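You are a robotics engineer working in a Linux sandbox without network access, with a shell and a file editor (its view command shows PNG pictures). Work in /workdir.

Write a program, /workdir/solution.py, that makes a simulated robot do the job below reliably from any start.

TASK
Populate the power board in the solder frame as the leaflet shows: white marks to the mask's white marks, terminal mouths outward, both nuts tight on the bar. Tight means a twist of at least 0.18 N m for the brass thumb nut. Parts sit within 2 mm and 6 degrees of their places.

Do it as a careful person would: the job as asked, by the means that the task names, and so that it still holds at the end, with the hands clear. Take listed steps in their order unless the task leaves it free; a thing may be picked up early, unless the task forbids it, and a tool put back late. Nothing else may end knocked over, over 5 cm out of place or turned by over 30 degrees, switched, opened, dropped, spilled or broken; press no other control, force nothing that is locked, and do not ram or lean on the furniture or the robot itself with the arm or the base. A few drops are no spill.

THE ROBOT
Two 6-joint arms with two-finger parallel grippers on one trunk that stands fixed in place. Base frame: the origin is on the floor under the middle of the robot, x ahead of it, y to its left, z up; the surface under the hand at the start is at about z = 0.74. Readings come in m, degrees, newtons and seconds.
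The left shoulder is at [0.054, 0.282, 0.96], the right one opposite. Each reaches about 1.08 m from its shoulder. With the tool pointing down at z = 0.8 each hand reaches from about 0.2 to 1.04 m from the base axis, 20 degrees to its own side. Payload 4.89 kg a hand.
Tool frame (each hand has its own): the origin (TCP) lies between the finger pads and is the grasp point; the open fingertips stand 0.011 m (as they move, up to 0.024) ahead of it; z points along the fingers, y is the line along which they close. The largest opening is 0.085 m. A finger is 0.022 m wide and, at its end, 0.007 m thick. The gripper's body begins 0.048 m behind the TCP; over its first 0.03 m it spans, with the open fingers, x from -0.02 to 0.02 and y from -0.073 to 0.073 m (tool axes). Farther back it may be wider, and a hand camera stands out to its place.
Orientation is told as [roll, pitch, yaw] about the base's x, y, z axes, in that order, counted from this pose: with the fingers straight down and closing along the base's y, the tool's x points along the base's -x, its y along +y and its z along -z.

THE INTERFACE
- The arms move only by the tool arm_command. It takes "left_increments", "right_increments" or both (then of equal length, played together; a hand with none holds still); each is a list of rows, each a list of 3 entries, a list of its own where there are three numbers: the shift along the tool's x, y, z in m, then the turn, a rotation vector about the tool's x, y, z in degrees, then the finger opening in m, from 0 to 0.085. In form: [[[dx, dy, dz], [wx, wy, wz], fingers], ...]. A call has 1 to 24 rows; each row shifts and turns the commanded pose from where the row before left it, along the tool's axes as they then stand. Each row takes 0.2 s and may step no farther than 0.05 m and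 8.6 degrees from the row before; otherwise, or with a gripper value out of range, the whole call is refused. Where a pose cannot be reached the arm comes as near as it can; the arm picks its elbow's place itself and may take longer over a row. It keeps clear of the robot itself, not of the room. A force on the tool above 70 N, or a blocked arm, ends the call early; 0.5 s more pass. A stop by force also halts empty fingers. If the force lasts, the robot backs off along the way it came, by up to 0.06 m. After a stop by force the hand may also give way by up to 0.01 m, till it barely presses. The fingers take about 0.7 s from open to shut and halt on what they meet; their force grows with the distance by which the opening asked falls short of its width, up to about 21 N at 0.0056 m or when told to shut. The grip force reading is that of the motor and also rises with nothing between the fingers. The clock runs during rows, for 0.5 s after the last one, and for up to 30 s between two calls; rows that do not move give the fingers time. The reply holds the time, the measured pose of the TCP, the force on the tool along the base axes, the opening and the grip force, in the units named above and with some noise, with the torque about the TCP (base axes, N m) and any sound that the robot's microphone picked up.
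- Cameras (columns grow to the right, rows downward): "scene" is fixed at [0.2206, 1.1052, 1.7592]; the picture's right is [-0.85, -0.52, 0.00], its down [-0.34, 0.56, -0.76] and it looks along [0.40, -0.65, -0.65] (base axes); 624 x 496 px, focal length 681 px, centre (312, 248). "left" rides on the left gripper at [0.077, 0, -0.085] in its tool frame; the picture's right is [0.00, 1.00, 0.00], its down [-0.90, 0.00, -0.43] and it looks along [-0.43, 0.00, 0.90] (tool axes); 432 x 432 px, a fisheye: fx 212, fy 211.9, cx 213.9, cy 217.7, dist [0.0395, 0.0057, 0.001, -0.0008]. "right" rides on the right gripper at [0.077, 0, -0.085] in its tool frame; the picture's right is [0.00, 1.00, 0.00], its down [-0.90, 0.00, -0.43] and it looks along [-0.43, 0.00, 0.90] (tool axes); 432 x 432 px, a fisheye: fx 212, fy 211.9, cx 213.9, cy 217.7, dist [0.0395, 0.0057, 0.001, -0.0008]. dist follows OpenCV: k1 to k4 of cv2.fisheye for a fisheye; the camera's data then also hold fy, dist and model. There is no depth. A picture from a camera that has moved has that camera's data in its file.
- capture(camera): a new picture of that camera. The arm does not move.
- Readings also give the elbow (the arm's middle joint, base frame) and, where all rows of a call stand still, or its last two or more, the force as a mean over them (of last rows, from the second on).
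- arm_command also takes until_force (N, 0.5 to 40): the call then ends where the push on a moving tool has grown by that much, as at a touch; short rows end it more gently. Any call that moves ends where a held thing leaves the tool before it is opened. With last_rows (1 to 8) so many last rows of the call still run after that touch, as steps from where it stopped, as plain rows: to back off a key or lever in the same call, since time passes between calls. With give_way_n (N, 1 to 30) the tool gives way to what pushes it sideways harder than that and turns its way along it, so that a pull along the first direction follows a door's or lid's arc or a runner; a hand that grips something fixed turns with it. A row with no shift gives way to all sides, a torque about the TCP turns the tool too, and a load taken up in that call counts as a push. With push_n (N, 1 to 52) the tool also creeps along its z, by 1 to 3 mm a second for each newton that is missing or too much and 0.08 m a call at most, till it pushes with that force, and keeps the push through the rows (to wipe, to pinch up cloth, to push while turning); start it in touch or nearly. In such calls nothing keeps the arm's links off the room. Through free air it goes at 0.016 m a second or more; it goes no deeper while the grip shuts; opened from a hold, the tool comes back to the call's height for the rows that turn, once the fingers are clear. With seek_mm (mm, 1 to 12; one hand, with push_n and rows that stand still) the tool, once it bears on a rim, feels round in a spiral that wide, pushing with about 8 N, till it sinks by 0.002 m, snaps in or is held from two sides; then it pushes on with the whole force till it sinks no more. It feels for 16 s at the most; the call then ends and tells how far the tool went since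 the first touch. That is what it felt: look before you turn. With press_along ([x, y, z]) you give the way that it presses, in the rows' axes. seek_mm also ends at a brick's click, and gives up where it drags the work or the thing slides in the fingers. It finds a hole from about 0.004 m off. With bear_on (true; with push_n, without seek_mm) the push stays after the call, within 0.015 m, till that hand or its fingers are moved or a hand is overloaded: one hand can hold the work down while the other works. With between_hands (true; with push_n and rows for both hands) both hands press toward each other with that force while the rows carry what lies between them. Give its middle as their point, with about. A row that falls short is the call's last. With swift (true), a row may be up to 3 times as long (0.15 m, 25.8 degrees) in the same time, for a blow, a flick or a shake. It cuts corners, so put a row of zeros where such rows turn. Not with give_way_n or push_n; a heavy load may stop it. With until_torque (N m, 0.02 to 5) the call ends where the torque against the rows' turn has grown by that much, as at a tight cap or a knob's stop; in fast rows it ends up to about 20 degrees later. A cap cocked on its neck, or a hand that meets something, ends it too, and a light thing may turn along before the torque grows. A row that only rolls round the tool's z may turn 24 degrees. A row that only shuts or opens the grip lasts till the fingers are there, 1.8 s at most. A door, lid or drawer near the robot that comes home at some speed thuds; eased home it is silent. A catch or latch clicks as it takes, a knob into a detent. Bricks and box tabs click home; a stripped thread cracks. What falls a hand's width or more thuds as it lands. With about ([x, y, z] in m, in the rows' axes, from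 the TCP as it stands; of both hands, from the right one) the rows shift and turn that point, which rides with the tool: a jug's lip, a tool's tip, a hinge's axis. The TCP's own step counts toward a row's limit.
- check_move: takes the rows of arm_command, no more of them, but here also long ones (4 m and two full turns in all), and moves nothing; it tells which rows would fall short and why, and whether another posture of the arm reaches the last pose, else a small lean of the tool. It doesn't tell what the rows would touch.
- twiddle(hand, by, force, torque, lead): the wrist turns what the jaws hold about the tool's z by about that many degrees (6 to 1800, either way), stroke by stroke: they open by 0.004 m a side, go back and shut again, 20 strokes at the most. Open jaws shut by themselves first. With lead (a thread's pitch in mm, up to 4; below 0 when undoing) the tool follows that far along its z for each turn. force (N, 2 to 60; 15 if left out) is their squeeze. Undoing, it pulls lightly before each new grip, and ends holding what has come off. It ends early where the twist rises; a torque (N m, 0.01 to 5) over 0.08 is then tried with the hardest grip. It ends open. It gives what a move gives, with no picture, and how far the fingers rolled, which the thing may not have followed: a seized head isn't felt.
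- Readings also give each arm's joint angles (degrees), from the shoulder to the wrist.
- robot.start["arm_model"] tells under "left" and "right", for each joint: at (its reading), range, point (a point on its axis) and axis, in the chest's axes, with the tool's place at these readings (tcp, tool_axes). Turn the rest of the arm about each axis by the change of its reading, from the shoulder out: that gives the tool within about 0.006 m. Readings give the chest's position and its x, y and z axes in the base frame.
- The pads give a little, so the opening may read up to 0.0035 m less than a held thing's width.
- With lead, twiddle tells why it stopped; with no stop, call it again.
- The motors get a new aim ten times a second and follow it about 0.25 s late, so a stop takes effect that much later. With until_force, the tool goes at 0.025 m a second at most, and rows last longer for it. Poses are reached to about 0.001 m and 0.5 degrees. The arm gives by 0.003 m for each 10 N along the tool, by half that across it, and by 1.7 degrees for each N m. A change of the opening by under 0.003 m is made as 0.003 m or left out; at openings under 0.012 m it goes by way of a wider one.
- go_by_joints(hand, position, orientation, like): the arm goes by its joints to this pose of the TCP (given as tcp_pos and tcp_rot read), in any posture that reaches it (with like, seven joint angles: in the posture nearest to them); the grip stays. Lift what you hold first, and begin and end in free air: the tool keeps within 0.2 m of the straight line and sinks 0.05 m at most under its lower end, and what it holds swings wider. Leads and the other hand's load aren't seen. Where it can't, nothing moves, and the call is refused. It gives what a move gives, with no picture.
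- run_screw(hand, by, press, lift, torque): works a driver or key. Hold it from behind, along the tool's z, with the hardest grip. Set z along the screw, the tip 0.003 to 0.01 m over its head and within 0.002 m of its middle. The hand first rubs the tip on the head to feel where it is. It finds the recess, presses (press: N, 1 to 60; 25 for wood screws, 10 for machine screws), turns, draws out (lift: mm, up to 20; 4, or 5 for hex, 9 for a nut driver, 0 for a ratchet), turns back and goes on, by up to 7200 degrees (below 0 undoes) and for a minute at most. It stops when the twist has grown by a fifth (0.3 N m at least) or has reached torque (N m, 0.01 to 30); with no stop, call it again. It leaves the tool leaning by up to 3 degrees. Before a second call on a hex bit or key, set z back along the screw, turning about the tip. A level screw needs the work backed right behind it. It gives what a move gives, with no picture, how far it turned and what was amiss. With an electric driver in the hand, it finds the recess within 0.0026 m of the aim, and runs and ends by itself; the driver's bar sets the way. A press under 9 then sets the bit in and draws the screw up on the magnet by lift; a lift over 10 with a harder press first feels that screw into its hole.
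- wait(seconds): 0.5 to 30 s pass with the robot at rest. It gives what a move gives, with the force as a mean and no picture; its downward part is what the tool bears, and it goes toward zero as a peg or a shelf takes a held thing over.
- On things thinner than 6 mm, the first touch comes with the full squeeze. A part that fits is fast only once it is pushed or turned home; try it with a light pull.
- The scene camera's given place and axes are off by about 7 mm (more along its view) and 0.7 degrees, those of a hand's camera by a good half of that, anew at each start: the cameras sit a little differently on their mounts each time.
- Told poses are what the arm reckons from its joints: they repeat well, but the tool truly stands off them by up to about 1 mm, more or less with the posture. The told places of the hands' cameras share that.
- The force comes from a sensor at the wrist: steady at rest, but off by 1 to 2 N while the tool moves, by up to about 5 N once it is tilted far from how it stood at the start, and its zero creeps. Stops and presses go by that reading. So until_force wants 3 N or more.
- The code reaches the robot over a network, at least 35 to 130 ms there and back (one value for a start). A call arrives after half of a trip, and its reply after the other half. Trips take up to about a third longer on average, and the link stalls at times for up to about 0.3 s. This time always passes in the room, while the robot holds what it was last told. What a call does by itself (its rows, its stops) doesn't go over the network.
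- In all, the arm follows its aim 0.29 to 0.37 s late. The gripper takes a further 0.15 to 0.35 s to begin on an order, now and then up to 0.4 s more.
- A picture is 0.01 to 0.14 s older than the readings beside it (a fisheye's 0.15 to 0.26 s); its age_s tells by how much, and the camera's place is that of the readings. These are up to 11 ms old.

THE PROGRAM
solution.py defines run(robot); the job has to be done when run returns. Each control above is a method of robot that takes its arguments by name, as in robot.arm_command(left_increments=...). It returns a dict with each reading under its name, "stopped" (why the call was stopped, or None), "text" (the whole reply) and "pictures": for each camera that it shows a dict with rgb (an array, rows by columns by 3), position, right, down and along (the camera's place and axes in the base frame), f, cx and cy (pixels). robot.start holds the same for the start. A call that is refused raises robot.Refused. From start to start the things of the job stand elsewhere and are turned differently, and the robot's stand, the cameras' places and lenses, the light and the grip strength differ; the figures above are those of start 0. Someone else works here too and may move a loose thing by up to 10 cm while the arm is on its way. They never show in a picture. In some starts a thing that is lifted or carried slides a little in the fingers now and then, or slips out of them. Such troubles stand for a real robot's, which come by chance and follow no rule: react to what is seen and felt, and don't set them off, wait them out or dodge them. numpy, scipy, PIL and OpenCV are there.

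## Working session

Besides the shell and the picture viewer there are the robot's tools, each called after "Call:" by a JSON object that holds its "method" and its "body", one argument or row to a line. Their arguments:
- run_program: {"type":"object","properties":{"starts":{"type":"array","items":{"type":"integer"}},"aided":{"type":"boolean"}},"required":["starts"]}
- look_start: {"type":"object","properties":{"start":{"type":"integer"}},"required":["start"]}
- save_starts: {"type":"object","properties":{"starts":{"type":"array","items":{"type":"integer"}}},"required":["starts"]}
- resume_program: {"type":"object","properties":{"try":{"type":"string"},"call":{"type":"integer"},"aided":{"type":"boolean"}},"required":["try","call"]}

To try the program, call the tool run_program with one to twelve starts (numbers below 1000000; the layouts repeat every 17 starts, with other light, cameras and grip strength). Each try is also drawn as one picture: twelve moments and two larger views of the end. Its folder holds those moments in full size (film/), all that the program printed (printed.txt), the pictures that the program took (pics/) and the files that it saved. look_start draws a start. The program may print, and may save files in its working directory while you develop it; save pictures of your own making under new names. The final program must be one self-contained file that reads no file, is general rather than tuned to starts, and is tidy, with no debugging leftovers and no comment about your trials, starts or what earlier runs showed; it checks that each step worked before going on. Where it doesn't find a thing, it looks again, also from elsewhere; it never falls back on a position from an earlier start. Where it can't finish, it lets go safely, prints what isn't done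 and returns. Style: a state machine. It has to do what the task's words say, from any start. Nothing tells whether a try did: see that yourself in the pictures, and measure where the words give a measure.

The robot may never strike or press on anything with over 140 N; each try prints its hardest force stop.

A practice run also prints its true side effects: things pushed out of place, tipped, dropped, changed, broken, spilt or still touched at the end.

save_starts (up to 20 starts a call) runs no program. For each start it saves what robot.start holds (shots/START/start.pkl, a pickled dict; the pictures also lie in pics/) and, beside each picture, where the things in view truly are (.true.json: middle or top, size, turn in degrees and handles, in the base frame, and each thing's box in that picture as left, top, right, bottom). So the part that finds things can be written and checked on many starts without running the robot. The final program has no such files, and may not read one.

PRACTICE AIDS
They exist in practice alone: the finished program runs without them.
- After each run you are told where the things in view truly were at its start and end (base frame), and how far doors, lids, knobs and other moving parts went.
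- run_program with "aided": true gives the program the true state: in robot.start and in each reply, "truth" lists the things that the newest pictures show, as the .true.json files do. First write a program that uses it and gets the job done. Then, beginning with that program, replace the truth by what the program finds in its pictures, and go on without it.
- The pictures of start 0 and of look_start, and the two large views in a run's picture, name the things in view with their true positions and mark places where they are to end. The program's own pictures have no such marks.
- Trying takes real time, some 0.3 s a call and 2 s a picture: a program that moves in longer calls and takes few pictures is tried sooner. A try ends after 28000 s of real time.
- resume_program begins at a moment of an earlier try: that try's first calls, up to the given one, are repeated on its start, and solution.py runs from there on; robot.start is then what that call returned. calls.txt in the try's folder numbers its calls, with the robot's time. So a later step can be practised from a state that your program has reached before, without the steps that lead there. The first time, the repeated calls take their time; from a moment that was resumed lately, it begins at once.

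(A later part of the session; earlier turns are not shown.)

View /workdir/v/a.png

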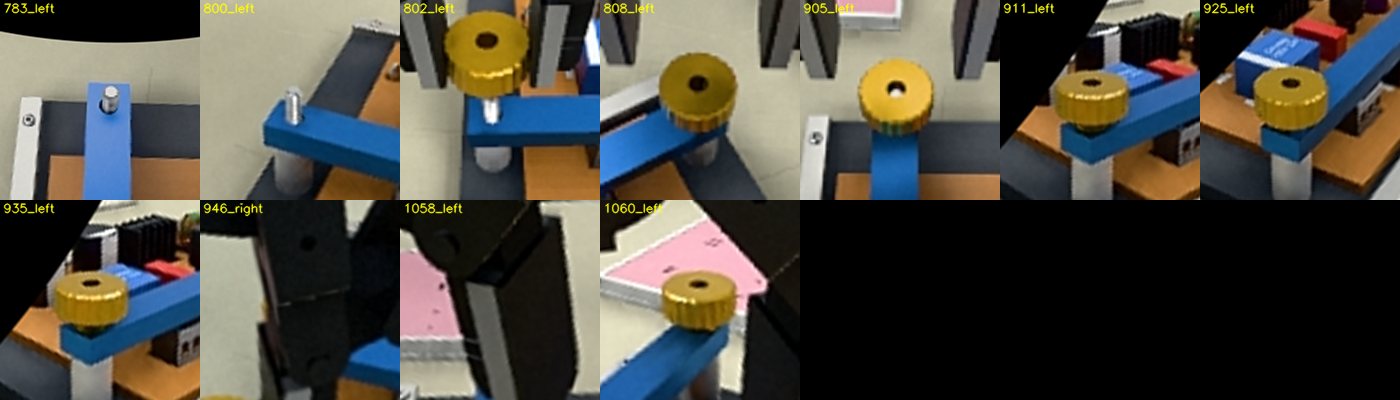

